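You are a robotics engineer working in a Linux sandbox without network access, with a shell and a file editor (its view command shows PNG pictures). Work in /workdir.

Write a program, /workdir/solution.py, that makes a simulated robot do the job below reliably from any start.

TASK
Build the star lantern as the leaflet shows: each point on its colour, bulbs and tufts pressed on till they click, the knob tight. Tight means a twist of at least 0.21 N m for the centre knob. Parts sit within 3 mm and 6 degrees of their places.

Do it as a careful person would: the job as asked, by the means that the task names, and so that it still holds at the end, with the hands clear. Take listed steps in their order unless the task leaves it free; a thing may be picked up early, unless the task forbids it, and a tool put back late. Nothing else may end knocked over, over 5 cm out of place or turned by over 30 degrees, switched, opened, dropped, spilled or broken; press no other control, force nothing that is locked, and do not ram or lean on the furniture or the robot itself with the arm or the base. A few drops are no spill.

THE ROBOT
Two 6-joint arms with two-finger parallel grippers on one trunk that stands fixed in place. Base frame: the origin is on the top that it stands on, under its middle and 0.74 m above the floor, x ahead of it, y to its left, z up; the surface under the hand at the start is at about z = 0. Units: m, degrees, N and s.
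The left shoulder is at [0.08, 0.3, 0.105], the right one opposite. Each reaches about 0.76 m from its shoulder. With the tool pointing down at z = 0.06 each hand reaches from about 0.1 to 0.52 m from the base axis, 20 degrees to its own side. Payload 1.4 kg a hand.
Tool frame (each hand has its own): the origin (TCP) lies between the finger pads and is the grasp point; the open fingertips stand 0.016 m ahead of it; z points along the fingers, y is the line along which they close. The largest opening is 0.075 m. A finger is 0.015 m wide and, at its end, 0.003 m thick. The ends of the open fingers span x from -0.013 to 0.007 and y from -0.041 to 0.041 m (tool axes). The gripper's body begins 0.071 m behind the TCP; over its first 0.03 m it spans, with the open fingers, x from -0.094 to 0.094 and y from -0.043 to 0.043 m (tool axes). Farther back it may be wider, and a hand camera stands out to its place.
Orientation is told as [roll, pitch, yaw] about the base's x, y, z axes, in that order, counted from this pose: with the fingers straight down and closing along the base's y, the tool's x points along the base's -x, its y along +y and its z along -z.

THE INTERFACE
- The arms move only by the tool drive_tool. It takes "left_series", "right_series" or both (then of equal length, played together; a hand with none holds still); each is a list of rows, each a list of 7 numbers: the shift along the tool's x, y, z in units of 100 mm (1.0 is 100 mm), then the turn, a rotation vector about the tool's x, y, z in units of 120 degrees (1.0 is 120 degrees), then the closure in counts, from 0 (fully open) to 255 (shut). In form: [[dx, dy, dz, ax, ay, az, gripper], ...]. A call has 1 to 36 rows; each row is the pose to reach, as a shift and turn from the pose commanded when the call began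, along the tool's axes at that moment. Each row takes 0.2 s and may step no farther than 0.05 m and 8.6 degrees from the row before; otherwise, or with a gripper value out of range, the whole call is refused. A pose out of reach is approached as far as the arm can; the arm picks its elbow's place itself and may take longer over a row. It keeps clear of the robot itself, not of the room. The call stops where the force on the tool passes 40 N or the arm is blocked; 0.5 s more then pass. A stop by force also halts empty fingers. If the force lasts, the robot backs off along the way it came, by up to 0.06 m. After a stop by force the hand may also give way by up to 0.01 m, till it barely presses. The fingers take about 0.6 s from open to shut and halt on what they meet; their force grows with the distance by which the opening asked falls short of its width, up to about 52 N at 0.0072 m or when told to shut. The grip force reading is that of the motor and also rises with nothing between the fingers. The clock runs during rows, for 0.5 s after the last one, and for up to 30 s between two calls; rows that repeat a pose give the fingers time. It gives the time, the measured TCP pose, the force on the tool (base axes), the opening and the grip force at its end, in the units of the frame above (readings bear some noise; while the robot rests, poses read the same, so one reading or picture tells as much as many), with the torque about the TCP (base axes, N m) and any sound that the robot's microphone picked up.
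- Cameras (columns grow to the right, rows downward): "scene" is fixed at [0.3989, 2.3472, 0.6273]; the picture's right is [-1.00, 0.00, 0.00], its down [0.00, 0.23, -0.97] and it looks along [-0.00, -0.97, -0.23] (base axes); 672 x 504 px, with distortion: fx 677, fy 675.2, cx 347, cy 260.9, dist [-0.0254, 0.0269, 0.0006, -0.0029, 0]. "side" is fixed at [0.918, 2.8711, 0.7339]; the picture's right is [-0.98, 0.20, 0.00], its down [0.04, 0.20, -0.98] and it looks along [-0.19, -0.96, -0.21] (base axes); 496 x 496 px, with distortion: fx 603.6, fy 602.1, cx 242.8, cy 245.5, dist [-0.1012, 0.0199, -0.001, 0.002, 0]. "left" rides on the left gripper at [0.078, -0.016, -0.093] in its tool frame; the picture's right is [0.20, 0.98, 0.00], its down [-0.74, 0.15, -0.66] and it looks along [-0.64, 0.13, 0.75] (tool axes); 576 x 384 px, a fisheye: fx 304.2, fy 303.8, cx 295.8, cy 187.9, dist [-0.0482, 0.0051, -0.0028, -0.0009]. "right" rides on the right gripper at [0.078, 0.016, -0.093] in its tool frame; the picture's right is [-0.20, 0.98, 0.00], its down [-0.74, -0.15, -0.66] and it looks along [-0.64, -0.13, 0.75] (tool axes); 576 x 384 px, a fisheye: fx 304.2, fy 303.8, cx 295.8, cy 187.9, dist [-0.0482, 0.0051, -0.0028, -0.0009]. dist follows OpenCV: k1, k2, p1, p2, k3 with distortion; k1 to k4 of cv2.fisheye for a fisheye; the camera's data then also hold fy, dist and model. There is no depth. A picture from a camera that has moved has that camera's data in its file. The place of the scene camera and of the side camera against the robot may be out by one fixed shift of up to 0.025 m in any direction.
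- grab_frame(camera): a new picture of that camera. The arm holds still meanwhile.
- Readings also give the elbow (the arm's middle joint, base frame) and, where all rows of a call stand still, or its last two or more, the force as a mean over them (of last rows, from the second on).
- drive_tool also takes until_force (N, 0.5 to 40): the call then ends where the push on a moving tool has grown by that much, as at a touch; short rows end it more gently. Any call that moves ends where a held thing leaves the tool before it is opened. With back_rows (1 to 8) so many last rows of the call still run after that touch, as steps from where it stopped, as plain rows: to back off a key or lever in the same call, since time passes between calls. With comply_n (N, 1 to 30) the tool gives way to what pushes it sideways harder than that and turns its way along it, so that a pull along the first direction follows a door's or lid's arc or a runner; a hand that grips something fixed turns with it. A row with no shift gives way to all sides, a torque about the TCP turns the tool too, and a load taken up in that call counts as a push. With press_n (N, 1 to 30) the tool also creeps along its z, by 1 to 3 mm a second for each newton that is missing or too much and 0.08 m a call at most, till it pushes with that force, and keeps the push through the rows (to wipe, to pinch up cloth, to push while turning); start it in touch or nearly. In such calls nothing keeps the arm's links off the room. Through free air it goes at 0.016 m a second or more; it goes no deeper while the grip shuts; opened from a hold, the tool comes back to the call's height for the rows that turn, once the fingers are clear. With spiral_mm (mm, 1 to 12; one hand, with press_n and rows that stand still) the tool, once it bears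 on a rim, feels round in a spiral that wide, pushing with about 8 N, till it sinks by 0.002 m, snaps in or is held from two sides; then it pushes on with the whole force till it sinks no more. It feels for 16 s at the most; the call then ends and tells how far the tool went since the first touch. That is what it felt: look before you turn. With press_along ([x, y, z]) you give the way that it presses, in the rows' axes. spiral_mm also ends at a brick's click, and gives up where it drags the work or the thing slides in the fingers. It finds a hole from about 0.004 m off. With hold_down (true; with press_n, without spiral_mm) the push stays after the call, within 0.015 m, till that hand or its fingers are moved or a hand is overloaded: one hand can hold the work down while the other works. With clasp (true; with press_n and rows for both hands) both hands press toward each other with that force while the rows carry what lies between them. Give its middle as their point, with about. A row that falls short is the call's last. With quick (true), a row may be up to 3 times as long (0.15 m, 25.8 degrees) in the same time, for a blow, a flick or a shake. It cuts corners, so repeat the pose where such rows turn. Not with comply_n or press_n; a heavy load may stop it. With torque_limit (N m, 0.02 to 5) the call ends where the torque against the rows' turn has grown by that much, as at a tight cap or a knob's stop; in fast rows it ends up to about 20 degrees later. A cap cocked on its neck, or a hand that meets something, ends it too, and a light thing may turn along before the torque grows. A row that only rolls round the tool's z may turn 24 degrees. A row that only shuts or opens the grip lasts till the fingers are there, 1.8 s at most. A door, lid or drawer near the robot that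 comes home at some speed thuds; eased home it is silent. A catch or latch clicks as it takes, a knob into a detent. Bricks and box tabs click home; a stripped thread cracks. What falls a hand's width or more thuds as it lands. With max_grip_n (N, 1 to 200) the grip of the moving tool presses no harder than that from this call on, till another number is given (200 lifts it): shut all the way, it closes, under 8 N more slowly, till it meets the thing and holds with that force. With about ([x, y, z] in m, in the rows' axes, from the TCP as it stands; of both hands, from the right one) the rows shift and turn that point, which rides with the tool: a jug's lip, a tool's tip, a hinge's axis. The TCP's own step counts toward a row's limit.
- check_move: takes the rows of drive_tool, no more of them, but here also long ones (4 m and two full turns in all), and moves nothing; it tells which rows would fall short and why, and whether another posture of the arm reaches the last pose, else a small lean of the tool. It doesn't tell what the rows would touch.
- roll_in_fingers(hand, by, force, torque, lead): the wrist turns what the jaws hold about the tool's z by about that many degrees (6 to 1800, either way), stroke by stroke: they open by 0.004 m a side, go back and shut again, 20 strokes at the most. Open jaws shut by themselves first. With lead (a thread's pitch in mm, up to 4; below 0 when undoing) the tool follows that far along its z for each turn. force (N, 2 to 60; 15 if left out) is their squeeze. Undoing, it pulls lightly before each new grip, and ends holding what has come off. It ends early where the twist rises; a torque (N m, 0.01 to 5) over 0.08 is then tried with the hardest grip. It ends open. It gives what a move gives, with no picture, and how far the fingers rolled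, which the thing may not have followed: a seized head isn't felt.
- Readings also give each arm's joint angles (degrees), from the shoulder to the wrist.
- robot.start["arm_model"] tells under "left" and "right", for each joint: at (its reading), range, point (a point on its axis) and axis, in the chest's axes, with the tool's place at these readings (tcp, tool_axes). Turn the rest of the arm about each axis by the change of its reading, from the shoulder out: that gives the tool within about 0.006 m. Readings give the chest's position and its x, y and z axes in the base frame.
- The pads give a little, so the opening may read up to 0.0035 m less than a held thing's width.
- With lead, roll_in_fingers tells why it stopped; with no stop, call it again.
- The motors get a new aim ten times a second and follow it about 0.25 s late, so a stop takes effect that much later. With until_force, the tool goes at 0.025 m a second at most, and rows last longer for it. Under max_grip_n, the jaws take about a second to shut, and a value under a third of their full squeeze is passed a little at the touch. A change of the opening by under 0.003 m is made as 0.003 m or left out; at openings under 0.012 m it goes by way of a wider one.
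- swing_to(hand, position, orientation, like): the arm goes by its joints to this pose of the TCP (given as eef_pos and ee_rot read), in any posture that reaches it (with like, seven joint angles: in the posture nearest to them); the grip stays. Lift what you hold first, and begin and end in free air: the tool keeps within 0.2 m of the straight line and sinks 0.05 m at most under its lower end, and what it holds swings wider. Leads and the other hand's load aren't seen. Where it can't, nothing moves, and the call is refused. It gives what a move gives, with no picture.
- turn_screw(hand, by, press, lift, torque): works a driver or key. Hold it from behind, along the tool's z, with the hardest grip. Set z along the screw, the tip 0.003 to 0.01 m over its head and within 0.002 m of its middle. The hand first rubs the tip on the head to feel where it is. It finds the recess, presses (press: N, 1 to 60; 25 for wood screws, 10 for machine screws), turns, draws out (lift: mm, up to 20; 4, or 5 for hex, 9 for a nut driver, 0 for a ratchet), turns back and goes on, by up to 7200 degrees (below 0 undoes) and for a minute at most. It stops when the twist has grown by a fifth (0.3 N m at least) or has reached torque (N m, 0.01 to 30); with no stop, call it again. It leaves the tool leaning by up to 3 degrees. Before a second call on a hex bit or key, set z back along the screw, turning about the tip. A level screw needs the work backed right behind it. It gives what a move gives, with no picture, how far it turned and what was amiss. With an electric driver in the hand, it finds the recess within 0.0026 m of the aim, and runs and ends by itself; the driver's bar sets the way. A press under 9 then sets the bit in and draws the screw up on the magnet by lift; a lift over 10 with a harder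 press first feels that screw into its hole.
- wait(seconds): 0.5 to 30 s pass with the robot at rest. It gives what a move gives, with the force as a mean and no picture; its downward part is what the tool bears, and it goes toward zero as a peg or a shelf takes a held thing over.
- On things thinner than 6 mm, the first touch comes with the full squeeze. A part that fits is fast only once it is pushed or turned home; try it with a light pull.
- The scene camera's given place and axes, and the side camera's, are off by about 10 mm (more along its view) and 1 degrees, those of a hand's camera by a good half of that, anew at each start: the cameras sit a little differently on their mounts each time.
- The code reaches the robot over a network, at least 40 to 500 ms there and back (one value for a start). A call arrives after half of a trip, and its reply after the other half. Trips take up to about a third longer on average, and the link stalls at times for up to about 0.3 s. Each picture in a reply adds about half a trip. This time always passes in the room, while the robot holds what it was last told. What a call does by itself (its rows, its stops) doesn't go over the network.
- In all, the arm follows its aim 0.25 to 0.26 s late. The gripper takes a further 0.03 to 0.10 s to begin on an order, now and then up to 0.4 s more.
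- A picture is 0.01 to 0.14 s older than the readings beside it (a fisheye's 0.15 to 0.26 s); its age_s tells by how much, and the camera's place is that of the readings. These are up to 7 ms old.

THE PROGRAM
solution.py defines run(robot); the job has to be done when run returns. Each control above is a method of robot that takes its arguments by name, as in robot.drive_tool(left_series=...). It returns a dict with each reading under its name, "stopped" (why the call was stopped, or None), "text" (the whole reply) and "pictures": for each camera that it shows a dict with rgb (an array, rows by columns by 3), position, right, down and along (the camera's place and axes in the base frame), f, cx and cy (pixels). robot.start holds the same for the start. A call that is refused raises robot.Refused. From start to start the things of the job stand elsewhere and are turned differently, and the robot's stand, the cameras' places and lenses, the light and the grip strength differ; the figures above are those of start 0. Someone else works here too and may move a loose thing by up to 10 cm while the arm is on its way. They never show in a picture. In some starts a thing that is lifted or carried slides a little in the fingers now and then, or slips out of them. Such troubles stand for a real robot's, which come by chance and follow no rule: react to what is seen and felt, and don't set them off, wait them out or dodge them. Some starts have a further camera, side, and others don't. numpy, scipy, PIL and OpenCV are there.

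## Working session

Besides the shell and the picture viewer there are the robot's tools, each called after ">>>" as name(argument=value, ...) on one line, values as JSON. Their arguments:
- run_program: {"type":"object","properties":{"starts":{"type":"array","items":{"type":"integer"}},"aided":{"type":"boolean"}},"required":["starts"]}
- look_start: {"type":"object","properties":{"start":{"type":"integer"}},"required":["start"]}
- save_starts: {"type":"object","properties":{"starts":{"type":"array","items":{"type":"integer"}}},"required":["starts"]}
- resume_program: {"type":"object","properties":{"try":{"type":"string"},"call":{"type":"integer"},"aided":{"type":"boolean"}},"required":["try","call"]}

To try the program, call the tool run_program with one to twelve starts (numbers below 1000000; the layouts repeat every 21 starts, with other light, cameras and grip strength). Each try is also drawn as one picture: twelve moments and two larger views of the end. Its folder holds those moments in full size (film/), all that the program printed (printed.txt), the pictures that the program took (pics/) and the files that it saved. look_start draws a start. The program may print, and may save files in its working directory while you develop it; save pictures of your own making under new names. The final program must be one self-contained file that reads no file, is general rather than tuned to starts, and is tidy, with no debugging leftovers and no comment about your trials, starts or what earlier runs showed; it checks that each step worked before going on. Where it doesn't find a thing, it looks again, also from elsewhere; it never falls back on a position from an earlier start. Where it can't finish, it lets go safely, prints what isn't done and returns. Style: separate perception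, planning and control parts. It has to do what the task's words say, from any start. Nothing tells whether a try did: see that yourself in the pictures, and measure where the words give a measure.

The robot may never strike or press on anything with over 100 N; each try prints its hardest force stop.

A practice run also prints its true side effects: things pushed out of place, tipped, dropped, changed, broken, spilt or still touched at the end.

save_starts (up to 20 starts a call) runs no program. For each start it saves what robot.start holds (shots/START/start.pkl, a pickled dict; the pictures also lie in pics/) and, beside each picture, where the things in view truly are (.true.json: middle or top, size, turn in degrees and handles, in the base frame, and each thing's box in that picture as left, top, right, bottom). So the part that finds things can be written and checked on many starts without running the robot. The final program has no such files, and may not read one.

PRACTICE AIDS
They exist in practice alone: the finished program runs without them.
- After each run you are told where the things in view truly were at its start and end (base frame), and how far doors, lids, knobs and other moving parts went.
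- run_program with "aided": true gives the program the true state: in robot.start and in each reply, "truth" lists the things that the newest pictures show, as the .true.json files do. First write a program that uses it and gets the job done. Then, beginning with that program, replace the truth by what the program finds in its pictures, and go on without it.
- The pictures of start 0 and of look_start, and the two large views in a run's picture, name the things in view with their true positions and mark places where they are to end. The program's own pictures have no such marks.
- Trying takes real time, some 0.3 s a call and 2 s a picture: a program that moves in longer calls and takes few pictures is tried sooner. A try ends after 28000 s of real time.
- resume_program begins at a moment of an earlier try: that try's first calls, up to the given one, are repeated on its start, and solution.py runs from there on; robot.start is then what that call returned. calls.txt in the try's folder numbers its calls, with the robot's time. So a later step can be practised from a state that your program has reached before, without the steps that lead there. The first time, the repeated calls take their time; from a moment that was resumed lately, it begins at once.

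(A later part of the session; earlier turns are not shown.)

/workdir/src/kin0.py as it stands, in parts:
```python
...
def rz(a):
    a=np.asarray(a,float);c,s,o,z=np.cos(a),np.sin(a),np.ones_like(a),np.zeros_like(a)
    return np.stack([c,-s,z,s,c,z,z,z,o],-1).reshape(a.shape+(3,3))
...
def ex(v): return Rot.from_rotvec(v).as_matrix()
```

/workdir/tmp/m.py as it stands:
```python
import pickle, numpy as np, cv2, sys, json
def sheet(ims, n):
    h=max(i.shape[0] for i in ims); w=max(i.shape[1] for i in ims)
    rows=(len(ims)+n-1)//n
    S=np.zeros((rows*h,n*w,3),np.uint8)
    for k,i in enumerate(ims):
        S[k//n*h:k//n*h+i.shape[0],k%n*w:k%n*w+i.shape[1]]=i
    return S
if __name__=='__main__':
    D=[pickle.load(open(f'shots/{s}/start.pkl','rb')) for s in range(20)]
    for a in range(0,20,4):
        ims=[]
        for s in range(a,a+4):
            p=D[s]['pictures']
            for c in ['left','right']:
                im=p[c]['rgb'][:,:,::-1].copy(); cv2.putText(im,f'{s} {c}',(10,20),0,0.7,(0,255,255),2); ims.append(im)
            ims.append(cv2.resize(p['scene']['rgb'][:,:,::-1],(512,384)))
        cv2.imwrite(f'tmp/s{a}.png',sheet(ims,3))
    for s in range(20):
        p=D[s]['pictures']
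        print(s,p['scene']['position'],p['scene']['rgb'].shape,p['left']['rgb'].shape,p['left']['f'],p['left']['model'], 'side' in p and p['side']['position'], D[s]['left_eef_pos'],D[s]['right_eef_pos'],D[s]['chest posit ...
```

>>> run_program(starts=[0])

```text
start 0: the program ran to its end; ended at 114 s after 91 calls; force stops 0; side effects: none; picture: runs/005_start0/film.png
truly, at the start (base frame, m): star frame middle [0.471, 0.162, 0.039], turned -129.0 degrees; red star point middle [0.639, 0.358, 0.032], turned 45.0 degrees; yellow star point middle [0.35, -0.033, 0.032], turned -42.0 degrees; green star point middle [0.718, 0.282, 0.032], turned 49.0 degrees; blue star point middle [0.531, 0.47, 0.032], turned 47.0 degrees; white star point middle [0.303, -0.145, 0.032], turned -48.0 degrees; centre rosette middle [0.194, -0.241, 0.009], turned -152.0 degrees; lantern bulb middle [0.236, 0.254, 0.022], turned -132.0 degrees; lantern bulb middle [0.208, 0.222, 0.022], turned -132.0 degrees; lantern bulb middle [0.18, 0.191, 0.022], turned -132.0 degrees; lantern bulb middle [0.152, 0.16, 0.022], turned -132.0 degrees; lantern bulb middle [0.125, 0.128, 0.022], turned -132.0 degrees; tinsel tuft middle [0.264, 0.083, 0.014], turned -130.0 degrees; tinsel tuft middle [0.208, 0.046, 0.014], turned -111.0 degrees; tinsel tuft middle [0.239, -0.028, 0.014], turned -138.0 degrees; tinsel tuft middle [0.182, -0.13, 0.014], turned -134.0 degrees
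truly, at the end (base frame, m): star frame middle [0.471, 0.162, 0.039], turned -129.0 degrees; red star point middle [0.639, 0.358, 0.032], turned 45.0 degrees; yellow star point middle [0.35, -0.033, 0.032], turned -42.0 degrees; green star point middle [0.718, 0.282, 0.032], turned 49.0 degrees; blue star point middle [0.531, 0.47, 0.032], turned 47.0 degrees; white star point middle [0.303, -0.145, 0.032], turned -48.0 degrees; centre rosette middle [0.194, -0.241, 0.009], turned -152.0 degrees; lantern bulb middle [0.236, 0.254, 0.022], turned -132.0 degrees; lantern bulb middle [0.208, 0.222, 0.022], turned -132.0 degrees; lantern bulb middle [0.18, 0.191, 0.022], turned -132.0 degrees; lantern bulb middle [0.152, 0.16, 0.022], turned -132.0 degrees; lantern bulb middle [0.125, 0.128, 0.022], turned -132.0 degrees; tinsel tuft middle [0.264, 0.083, 0.014], turned -130.0 degrees; tinsel tuft middle [0.208, 0.046, 0.014], turned -111.0 degrees; tinsel tuft middle [0.239, -0.028, 0.014], turned -138.0 degrees; tinsel tuft middle [0.182, -0.13, 0.014], turned -134.0 degrees
60 0.057
120 0.04
160 0.028
200 0.016
230 0.008
unreachable [0.5, 0.14, 0.13] [19.9834 58.6144 13.7608 95.6248 -0.0034 -0.0162]
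unreachable [0.47, 0.12, 0.13] [ 25.4853  46.642   36.4379  94.2247  -9.6335 -74.2876]
unreachable [0.47, 0.22, 0.13] [ 9.0583 34.9135 56.5021 88.4184  9.9986 89.0438]
unreachable [0.55, 0.45, 0.13] [-16.9274  59.5168  13.7608  86.7489   1.0504   2.8876]
```

```bash
cd /workdir; cat > tmp/sh.py <<'E'
import pickle,sys,cv2,numpy as np
sys.path.insert(0,'/workdir/tmp')
from m import sheet
def load(run): return pickle.load(open(f'/workdir/runs/{run}/data.pkl','rb'))
if __name__=='__main__':
    P=load(sys.argv[1])['pics']; idx=eval(sys.argv[2]); n=int(sys.argv[3]); sc=float(sys.argv[4]) if len(sys.argv)>4 else 1
    ims=[]
    for i in idx:
        if i>=len(P): break
        im=cv2.resize(P[i]['pic']['rgb'][::-1,::-1,::-1].copy(),None,fx=sc,fy=sc,interpolation=cv2.INTER_CUBIC)
        cv2.putText(im,f"{i} {P[i]['hand']} {P[i]['tag']}",(5,18),0,.55,(0,255,255),2); ims.append(im)
    cv2.imwrite('/workdir/tmp/a.png',sheet(ims,n)); print(len(P))
E
python3 tmp/sh.py 005_start0 "[0,2,4,6,8,10,12,3,16]" 3; cp tmp/a.png tmp/b.png;  python3 tmp/sh.py 005_start0 "range(19,35)" 4 .85; cp tmp/a.png tmp/c.png; python3 tmp/sh.py 005_start0 "range(35,47)" 3
```

```text
47
47
47
```

View /workdir/tmp/b.png

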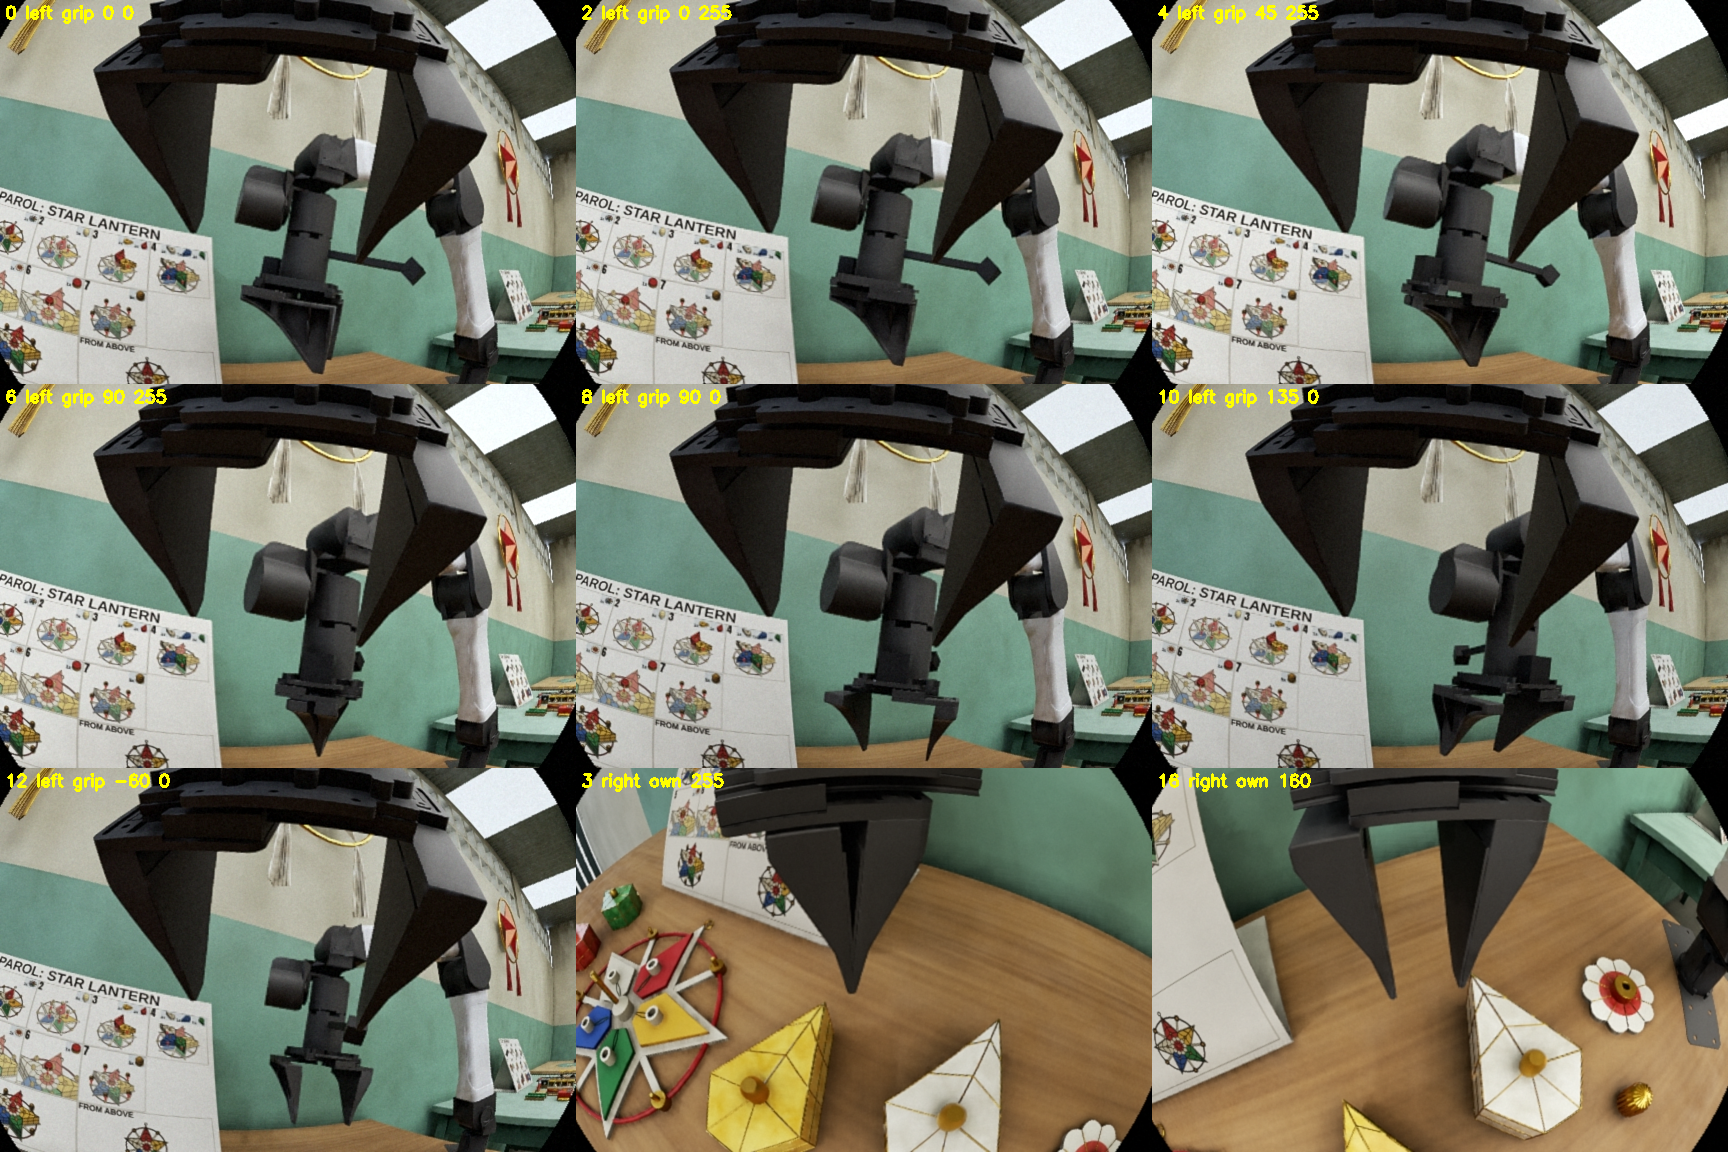

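View /workdir/tmp/c.png

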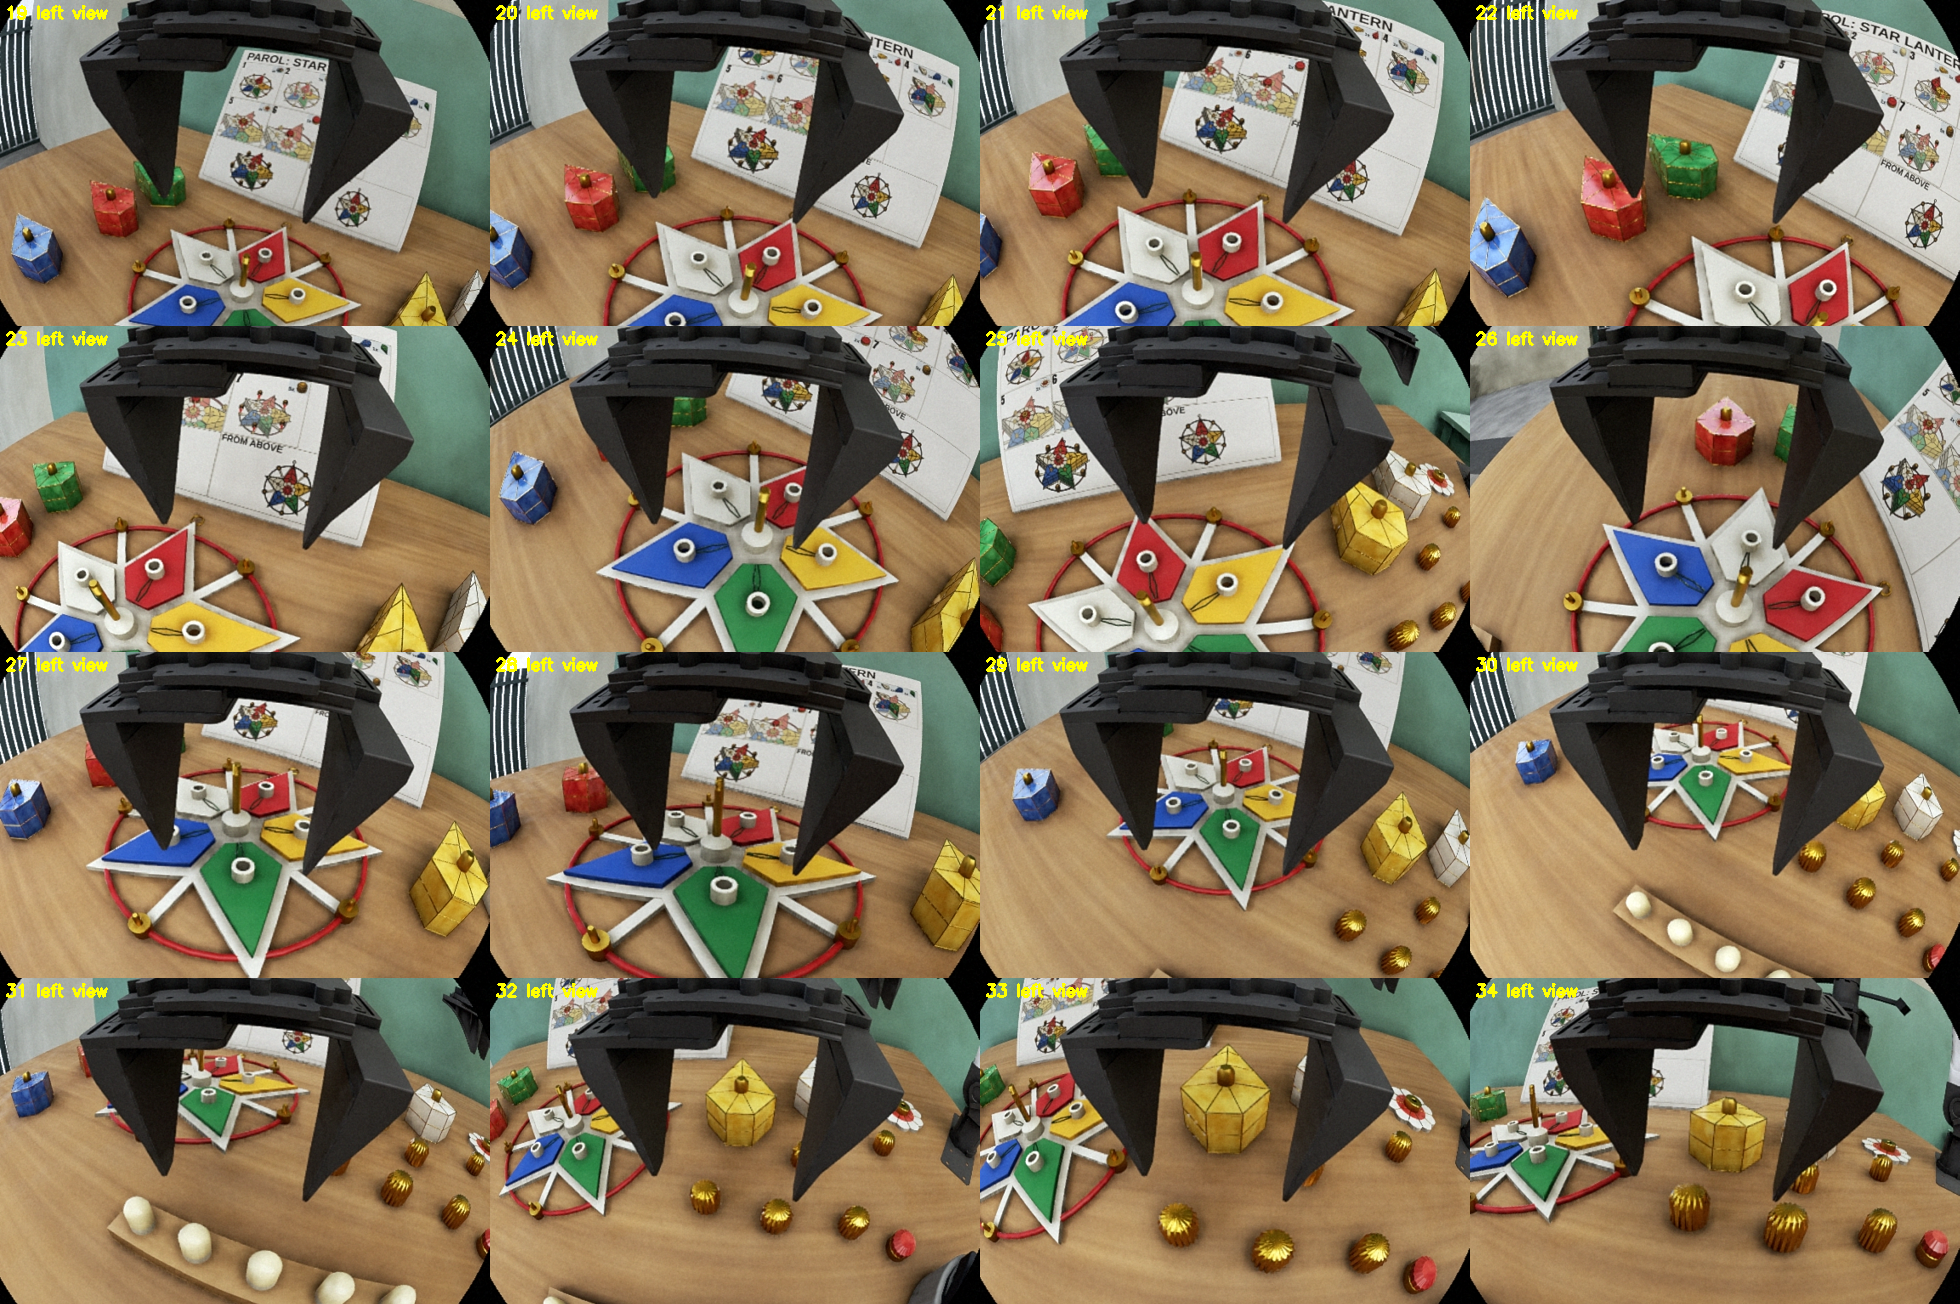

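View /workdir/tmp/a.png

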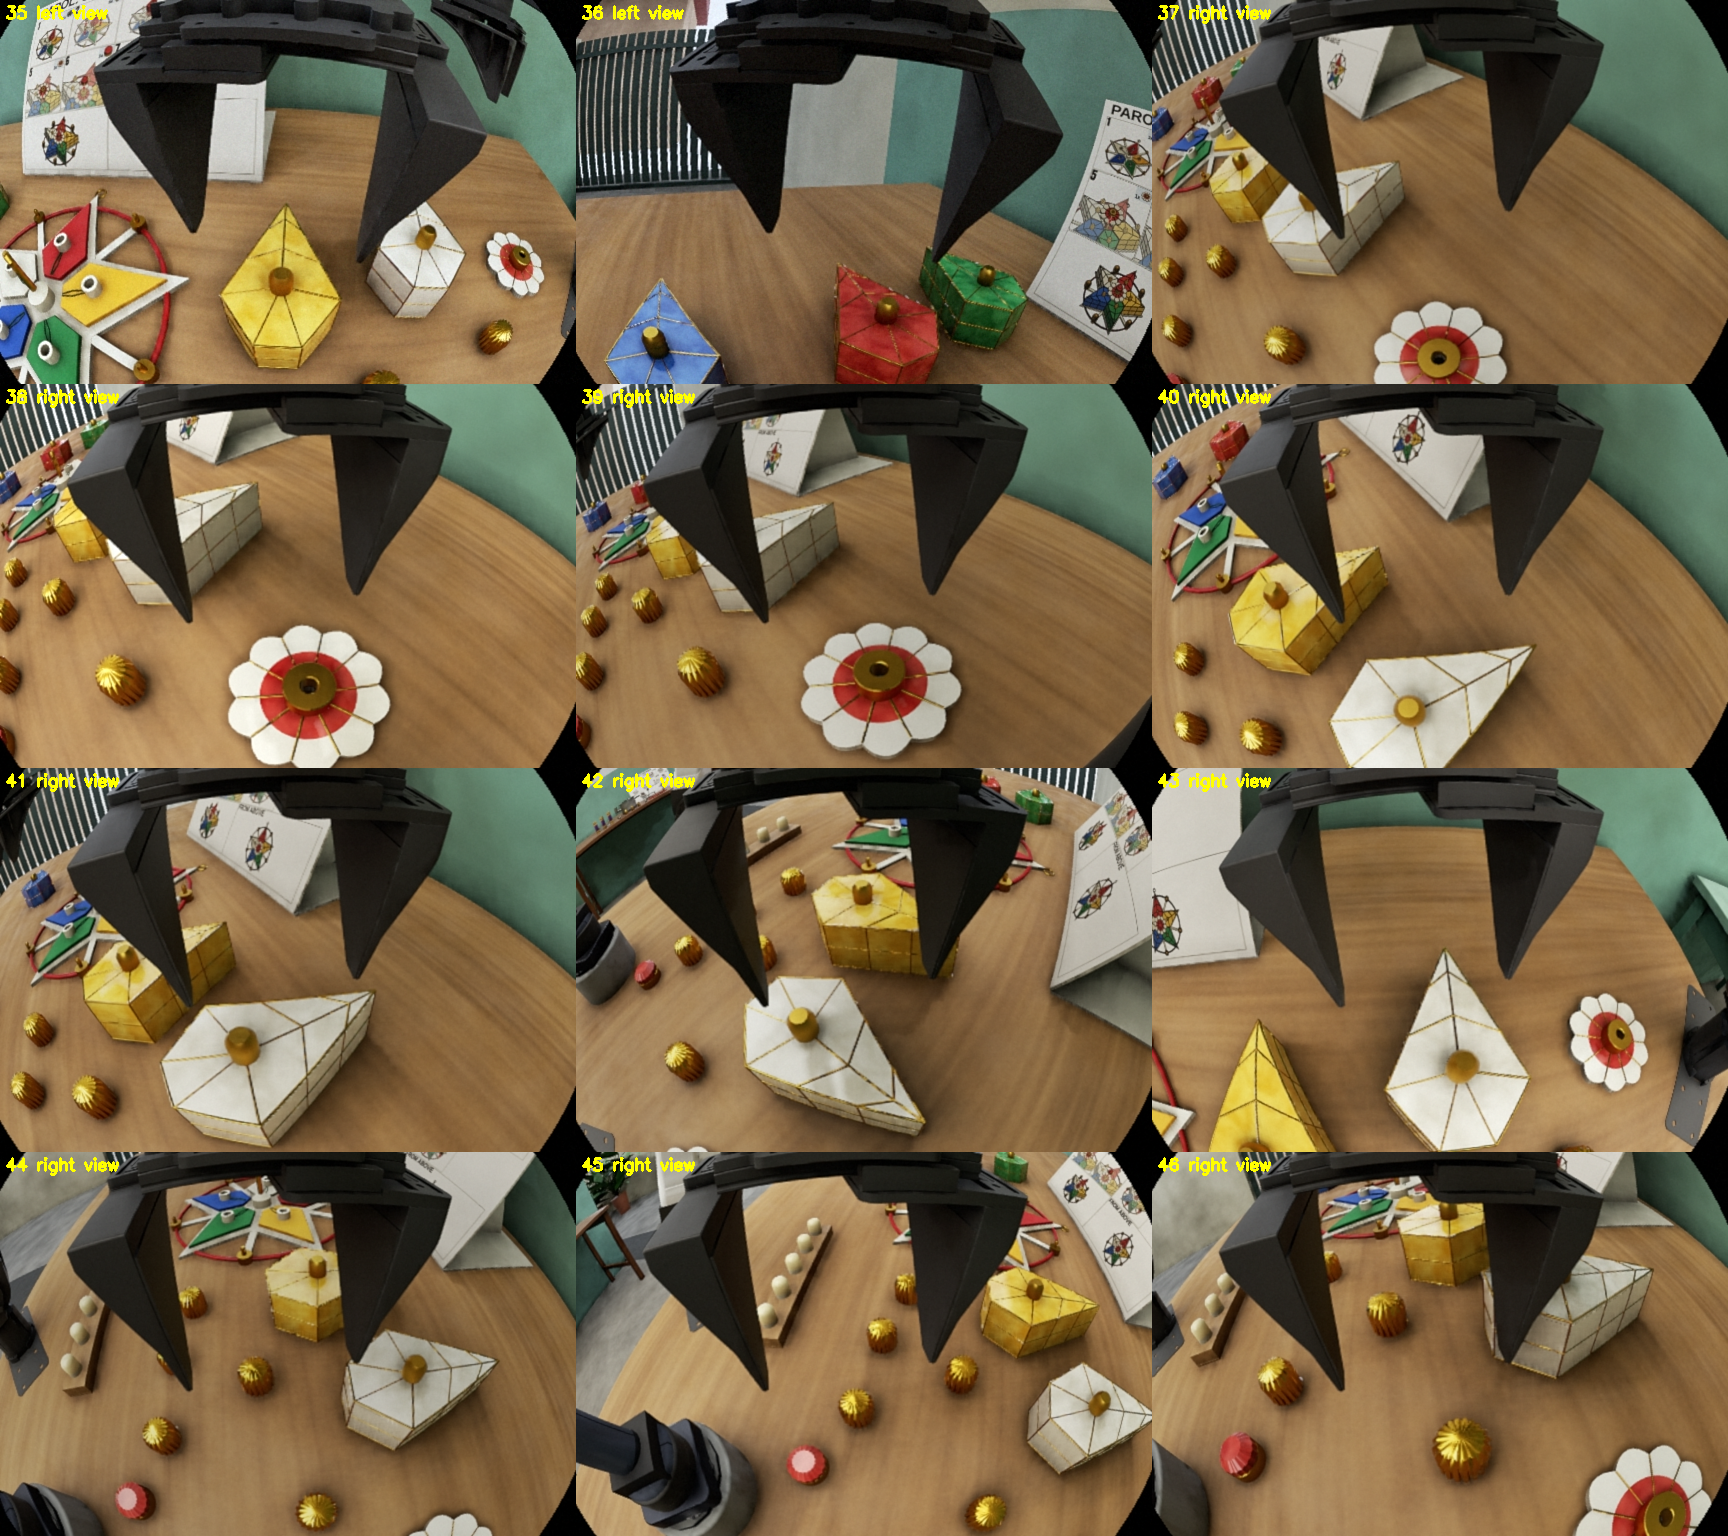

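```bash
cd /workdir; python3 - <<'E'
import sys; sys.path.insert(0,'tmp')
from sh import *
P=load('005_start0')['pics']
def crop(i,x0,y0,x1,y1,s): return cv2.resize(P[i]['pic']['rgb'][::-1,::-1,::-1][y0:y1,x0:x1],None,fx=s,fy=s,interpolation=cv2.INTER_CUBIC)
a=crop(28,50,124,470,384,4); b=crop(26,90,164,510,384,4)
cv2.imwrite('tmp/a.png',np.vstack([a,b]))
E
```

```text
(no output)
```

View /workdir/tmp/a.png

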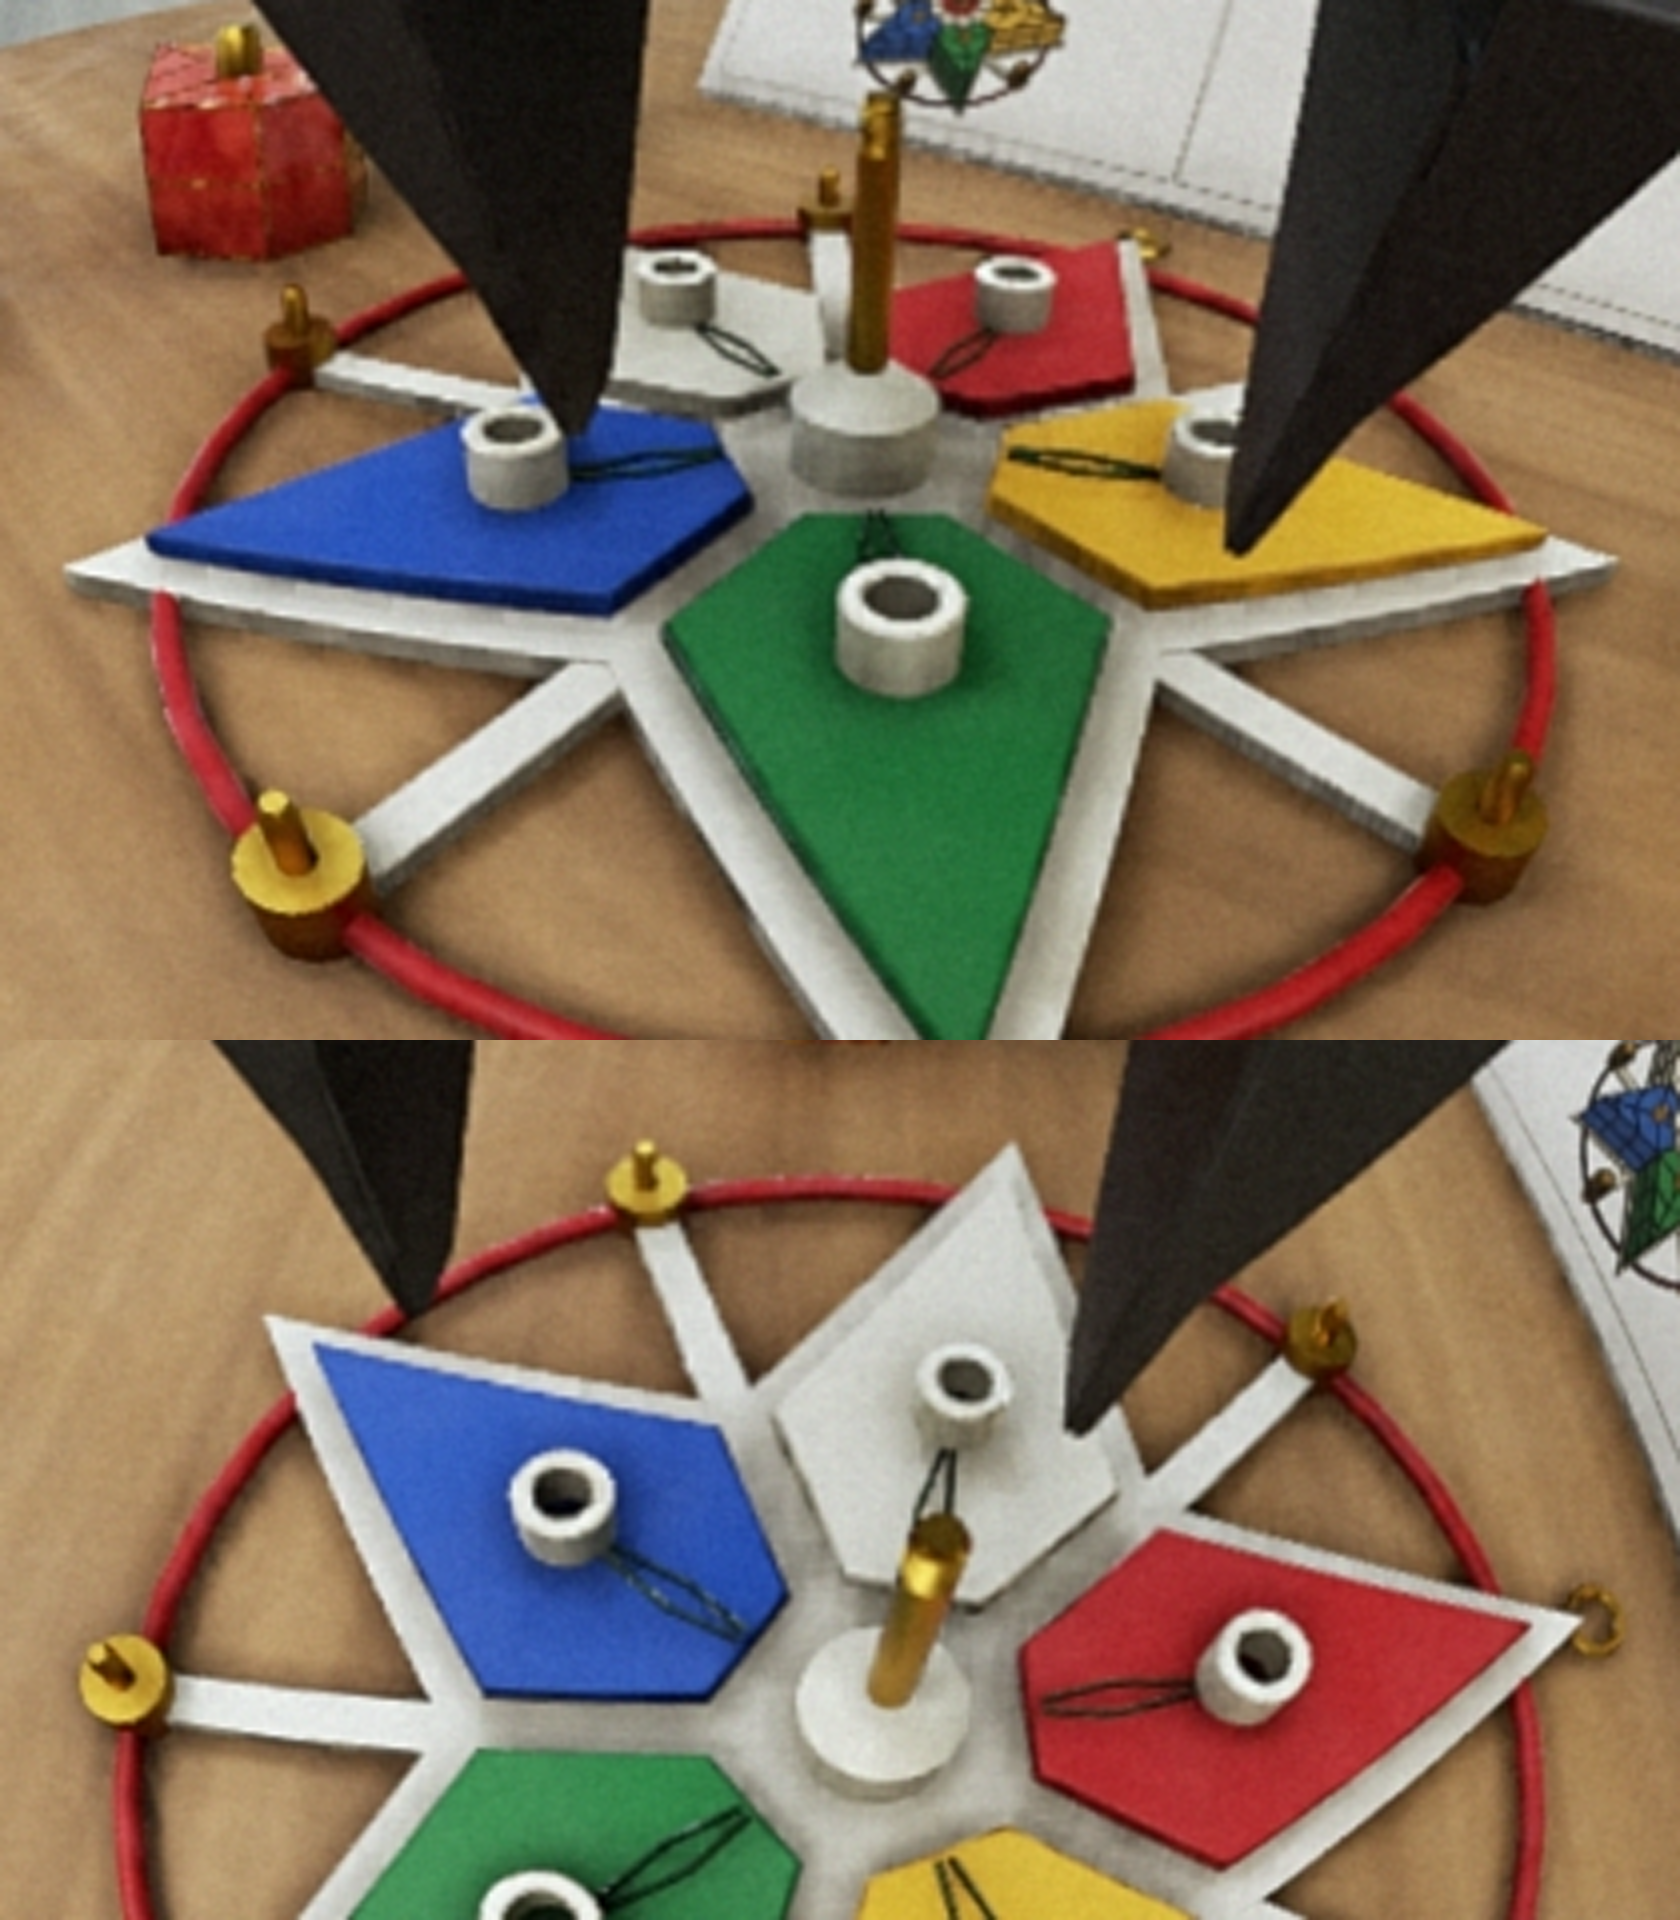

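```bash
cd /workdir; cat > src/vis0.py <<'E'
from kin0 import *
class Cam:
    def __init__(s,pic):
        s.p=np.array(pic['position'],float); R=np.array([pic['right'],pic['down'],pic['along']],float).T
        u,_,v=np.linalg.svd(R); s.R=u@v
        s.f=np.array([pic['f'],pic['fy']]); s.c=np.array([pic['cx'],pic['cy']]); s.k=np.array(pic['dist']); s.rgb=pic['rgb']
        s.img=cv2.GaussianBlur(pic['rgb'].astype(np.float32),(0,0),.7)
    def lens(s,Y):
        r=np.hypot(Y[...,0],Y[...,1])+1e-12; t=np.arctan2(r,Y[...,2]); t2=t*t; k=s.k
        return Y[...,:2]*(t*(1+t2*(k[0]+t2*(k[1]+t2*(k[2]+t2*k[3]))))/r)[...,None]*s.f+s.c
    def proj(s,X,p=None,R=None):
        return s.lens((X-(s.p if p is None else p))@(s.R if R is None else R))
    def rays(s,uv):
        m=(np.asarray(uv,float)-s.c)/s.f; d=np.hypot(m[...,0],m[...,1])+1e-12; t=d.copy(); k=s.k
        for _ in range(12):
            t2=t*t; t=d/(1+t2*(k[0]+t2*(k[1]+t2*(k[2]+t2*k[3]))))
        return np.concatenate([m*(np.sin(t)/d)[...,None],np.cos(t)[...,None]],-1)
    def onplane(s,uv,z):
        d=s.rays(uv)@s.R.T; return s.p+d*((z-s.p[2])/d[...,2])[...,None]
    def sample(s,uv,img=None):
        sh=uv.shape[:-1]; m=uv.reshape(sh[0],-1,2).astype(np.float32)
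        return cv2.remap(s.img if img is None else img,m,None,cv2.INTER_LINEAR,borderMode=cv2.BORDER_REPLICATE).reshape(sh+(-1,))
def seg(a,b,n,lo=.08):
    a,b=np.asarray(a,float),np.asarray(b,float); t=np.linspace(lo,1-lo,n)[:,None]
    return a+(b-a)*t,np.tile((b-a)/np.linalg.norm(b-a),(n,1))
def circ(c,r,z,n,a0=0,a1=2*np.pi):
    a=a0+(a1-a0)*(np.arange(n)+.5)/n
    return np.c_[c[0]+r*np.cos(a),c[1]+r*np.sin(a),np.full(n,z)],np.c_[-np.sin(a),np.cos(a),np.zeros(n)]
def hull(poly,z0,z1):
    poly=np.asarray(poly,float); e=np.roll(poly,-1,0)-poly; n=np.c_[e[:,1],-e[:,0]]; n/=np.linalg.norm(n,axis=1)[:,None]
    return np.vstack([np.c_[n,np.zeros(len(n)),(n*poly).sum(1)],[0,0,1,z1],[0,0,-1,-z0]])
def disc(c,r,n=12): a=np.arange(n)*2*np.pi/n; return np.c_[c[0]+r*np.cos(a),c[1]+r*np.sin(a)]
def hidden(X,eye,hulls,eps=3e-4):
    out=np.zeros(len(X),bool); D=eye-X
    for H in hulls:
        a=H[:,3]-eps-X@H[:,:3].T; b=D@H[:,:3].T
        with np.errstate(divide='ignore',invalid='ignore'): t=a/b
        lo=np.where(b<0,t,0).max(1).clip(0); hi=np.where(b>0,t,1).min(1).clip(None,1)
        out|=lo<hi
    return out
def gripmask(cam):
    g=cv2.GaussianBlur(cam.rgb,(0,0),1.2).astype(int); mx=g.max(2); mn=g.min(2)
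    m=((mx<100)&(mx-mn<22)).astype(np.uint8); m=cv2.morphologyEx(m,cv2.MORPH_OPEN,np.ones((5,5),np.uint8))
    n,l,st,_=cv2.connectedComponentsWithStats(m); m=np.isin(l,[i for i in range(1,n) if st[i,4]>600]).astype(np.uint8)
    return cv2.dilate(m,np.ones((7,7),np.uint8))
def search(cam,uv,nrm,L,mask=None):
    o=np.arange(-L-1,L+1.01,.5); pts=uv[:,None]+nrm[:,None]*o[:,None]; tg=np.c_[-nrm[:,1],nrm[:,0]][:,None]
    v=(cam.sample(pts)+cam.sample(pts+tg)+cam.sample(pts-tg))/3
    g=np.linalg.norm(v[:,2:]-v[:,:-2],axis=2); o=o[1:-1]
    pk=(g[:,1:-1]>=g[:,:-2])&(g[:,1:-1]>g[:,2:]); sc=g[:,1:-1]*pk*np.exp(-.5*(o[1:-1]/(L*.7))**2)
    i=sc.argmax(1)+1; r=np.arange(len(i)); a,b,c=g[r,i-1],g[r,i],g[r,i+1]
    d=o[i]+.25*(a-c)/(a-2*b+c-1e-9); st=b*pk[r,i-1]
    ok=(uv[:,0]>3)&(uv[:,0]<572)&(uv[:,1]>3)&(uv[:,1]<380)&(st>5)
    if mask is not None: ok&=cam.sample((uv+nrm*d[:,None])[:,None],mask)[:,0,0]==0
    return d,st,ok
def normals(f,X,T):
    uv=f(X); t=f(X+T*1e-4)-uv; t/=np.linalg.norm(t,axis=1)[:,None]+1e-12
    return uv,np.c_[t[:,1],-t[:,0]]
def draw(cam,uv,s=3,col=(255,0,255),im=None):
    if im is None: im=cv2.resize(cam.rgb[:,:,::-1],None,fx=s,fy=s,interpolation=cv2.INTER_CUBIC)
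    for u in uv:
        if np.all(np.abs(u)<2000): cv2.circle(im,(int((u[0]+.5)*s*16-8),int((u[1]+.5)*s*16-8)),16,col,-1,cv2.LINE_AA,4)
    return im
E
cat > tmp/fitframe.py <<'E'
import sys; sys.path[:0]=['/workdir/src','/workdir/tmp']
from vis0 import *
from sh import load,sheet
import pickle
P0=dict(R=157,rin=75,zb=4,pt=137,px=57,py=34,ix=26,iy=11,zp=8,sx=64,sro=8,sri=4.8,sz=18,rr=135,rt=2.8,rz=3,tr=135,tb=9,tz=12,pr=2.2,pz=22,hr=14,hz=16,cr=4,cz=78,sw=5,szp=4)
def model(p,eye):
    p={k:v/1000 for k,v in p.items()}; E=[];H=[]
    def add(x,tag): E.append((x[0],x[1],tag))
    def cyl(c,r,z0,z1,tag,n=16,m=3,bottom=True):
        add(circ(c,r,z1,n),tag+'top'); d=eye[:2]-c; a=np.arctan2(d[1],d[0]); b=np.arccos(min(r/np.hypot(*d),1))
        if bottom: add(circ(c,r,z0,n//2,a-b,a+b),tag+'bot')
        for s in(-1,1):
            u=c+r*np.array([np.cos(a+s*b),np.sin(a+s*b)]); add(seg([*u,z0],[*u,z1],m,.2),tag+'side')
        H.append(hull(disc(c,r),z0,z1))
    for k in range(5):
        Q=rz(k*2*np.pi/5)[:2,:2]
        pl=np.array([[p['pt'],0],[p['px'],p['py']],[p['ix'],p['iy']],[p['ix'],-p['iy']],[p['px'],-p['py']]])@Q.T
        H.append(hull(pl,p['zb'],p['zp']))
        for i,n in enumerate([16,8,5,8,16]):
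            for z in ('zp','zb'): add(seg([*pl[i],p[z]],[*pl[(i+1)%5],p[z]],n),'plate'+z+str(k))
        c,s=np.cos(np.pi/5),np.sin(np.pi/5)
        st=np.array([[0,0],[p['rin']*c,-p['rin']*s],[p['R'],0],[p['rin']*c,p['rin']*s]])@Q.T
        H.append(hull(st,0,p['zb']))
        for i in(1,2):
            for z in(p['zb'],0): add(seg([*st[i],z],[*st[i+1],z],14,.1),'star'+('t' if z else 'b'))
        sc=Q@[p['sx'],0]; cyl(sc,p['sro'],p['zp'],p['sz'],'sock'); add(circ(sc,p['sri'],p['sz'],12),'hole')
        Q=rz(k*2*np.pi/5+np.pi/5)[:2,:2]; tc=Q@[p['tr'],0]
        cyl(tc,p['tb'],0,p['tz'],'stud'); cyl(tc,p['pr'],p['tz'],p['pz'],'pin',6,3,False)
        sp=np.array([[.08,-p['sw']],[.124,-p['sw']],[.124,p['sw']],[.08,p['sw']]])@Q.T; H.append(hull(sp,0,p['szp']))
        for i in(0,2): add(seg([*sp[i],p['szp']],[*sp[i+1],p['szp']],7),'spoke')
        for sg in(-1,1):
            a=k*2*np.pi/5+sg*np.radians([7,30]); X,T=circ([0,0],p['rr'],p['rz'],10,*a); n=np.cross(T,eye-X); n/=np.linalg.norm(n,axis=1)[:,None]
            for s in(-1,1): add((X+s*n*p['rt'],T),'ring')
    cyl(np.zeros(2),p['hr'],p['zb'],p['hz'],'hub',20); cyl(np.zeros(2),p['cr'],p['hz'],p['cz'],'post',8,12,False)
    return np.vstack([e[0] for e in E]),np.vstack([e[1] for e in E]),np.concatenate([[e[2]]*len(e[0]) for e in E]),H
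def cents(cam):
    hsv=cv2.cvtColor(cv2.GaussianBlur(cam.rgb,(0,0),1),cv2.COLOR_RGB2HSV).astype(int); return hsv
FP=np.array([.4527,.1768,0]); FR=rz(np.radians(-39))
def fitpose(cam,p,pos,R,Ls,use=None):
    mask=gripmask(cam)
    for L in Ls:
        X,T,tag,H=model(p,pos); v=~hidden(X,pos,H)
        if use: v&=np.array([t.startswith(use) for t in tag])
        X,T=X[v],T[v]; uv,n=normals(lambda x:cam.proj(x,pos,R),X,T); d,st,ok=search(cam,uv,n,L,mask)
        J=np.stack([((cam.proj(X,pos+e[:3],ex(e[3:])@R)-uv)*n).sum(1)*1e5 for e in np.eye(6)*1e-5],1)
        dx=np.zeros(6)
        for _ in range(5):
            w=ok*np.minimum(st,30)/30/(1+((d-J@dx)/(L*.25))**2); dx=np.linalg.solve(J.T@(J*w[:,None])+np.diag([1e4]*3+[1e3]*3),J.T@(w*d))
        pos=pos+dx[:3]; R=ex(dx[3:])@R
    return pos,R,uv,ok,d
if __name__=='__main__':
    P=load('005_start0')['pics']; ims=[]
    for i in [21,24,26,28]:
        cam=Cam(P[i]['pic']); pos=FR.T@(cam.p-FP); R=FR.T@cam.R
        X,T,tag,H=model(P0,pos); v=~hidden(X,pos,H)
        ims.append(draw(cam,cam.proj(X[v],pos,R),1.6)[::-1,::-1])
    cv2.imwrite('/workdir/tmp/a.png',sheet(ims,2))
E
python3 tmp/fitframe.py
```

```text
(no output)
```

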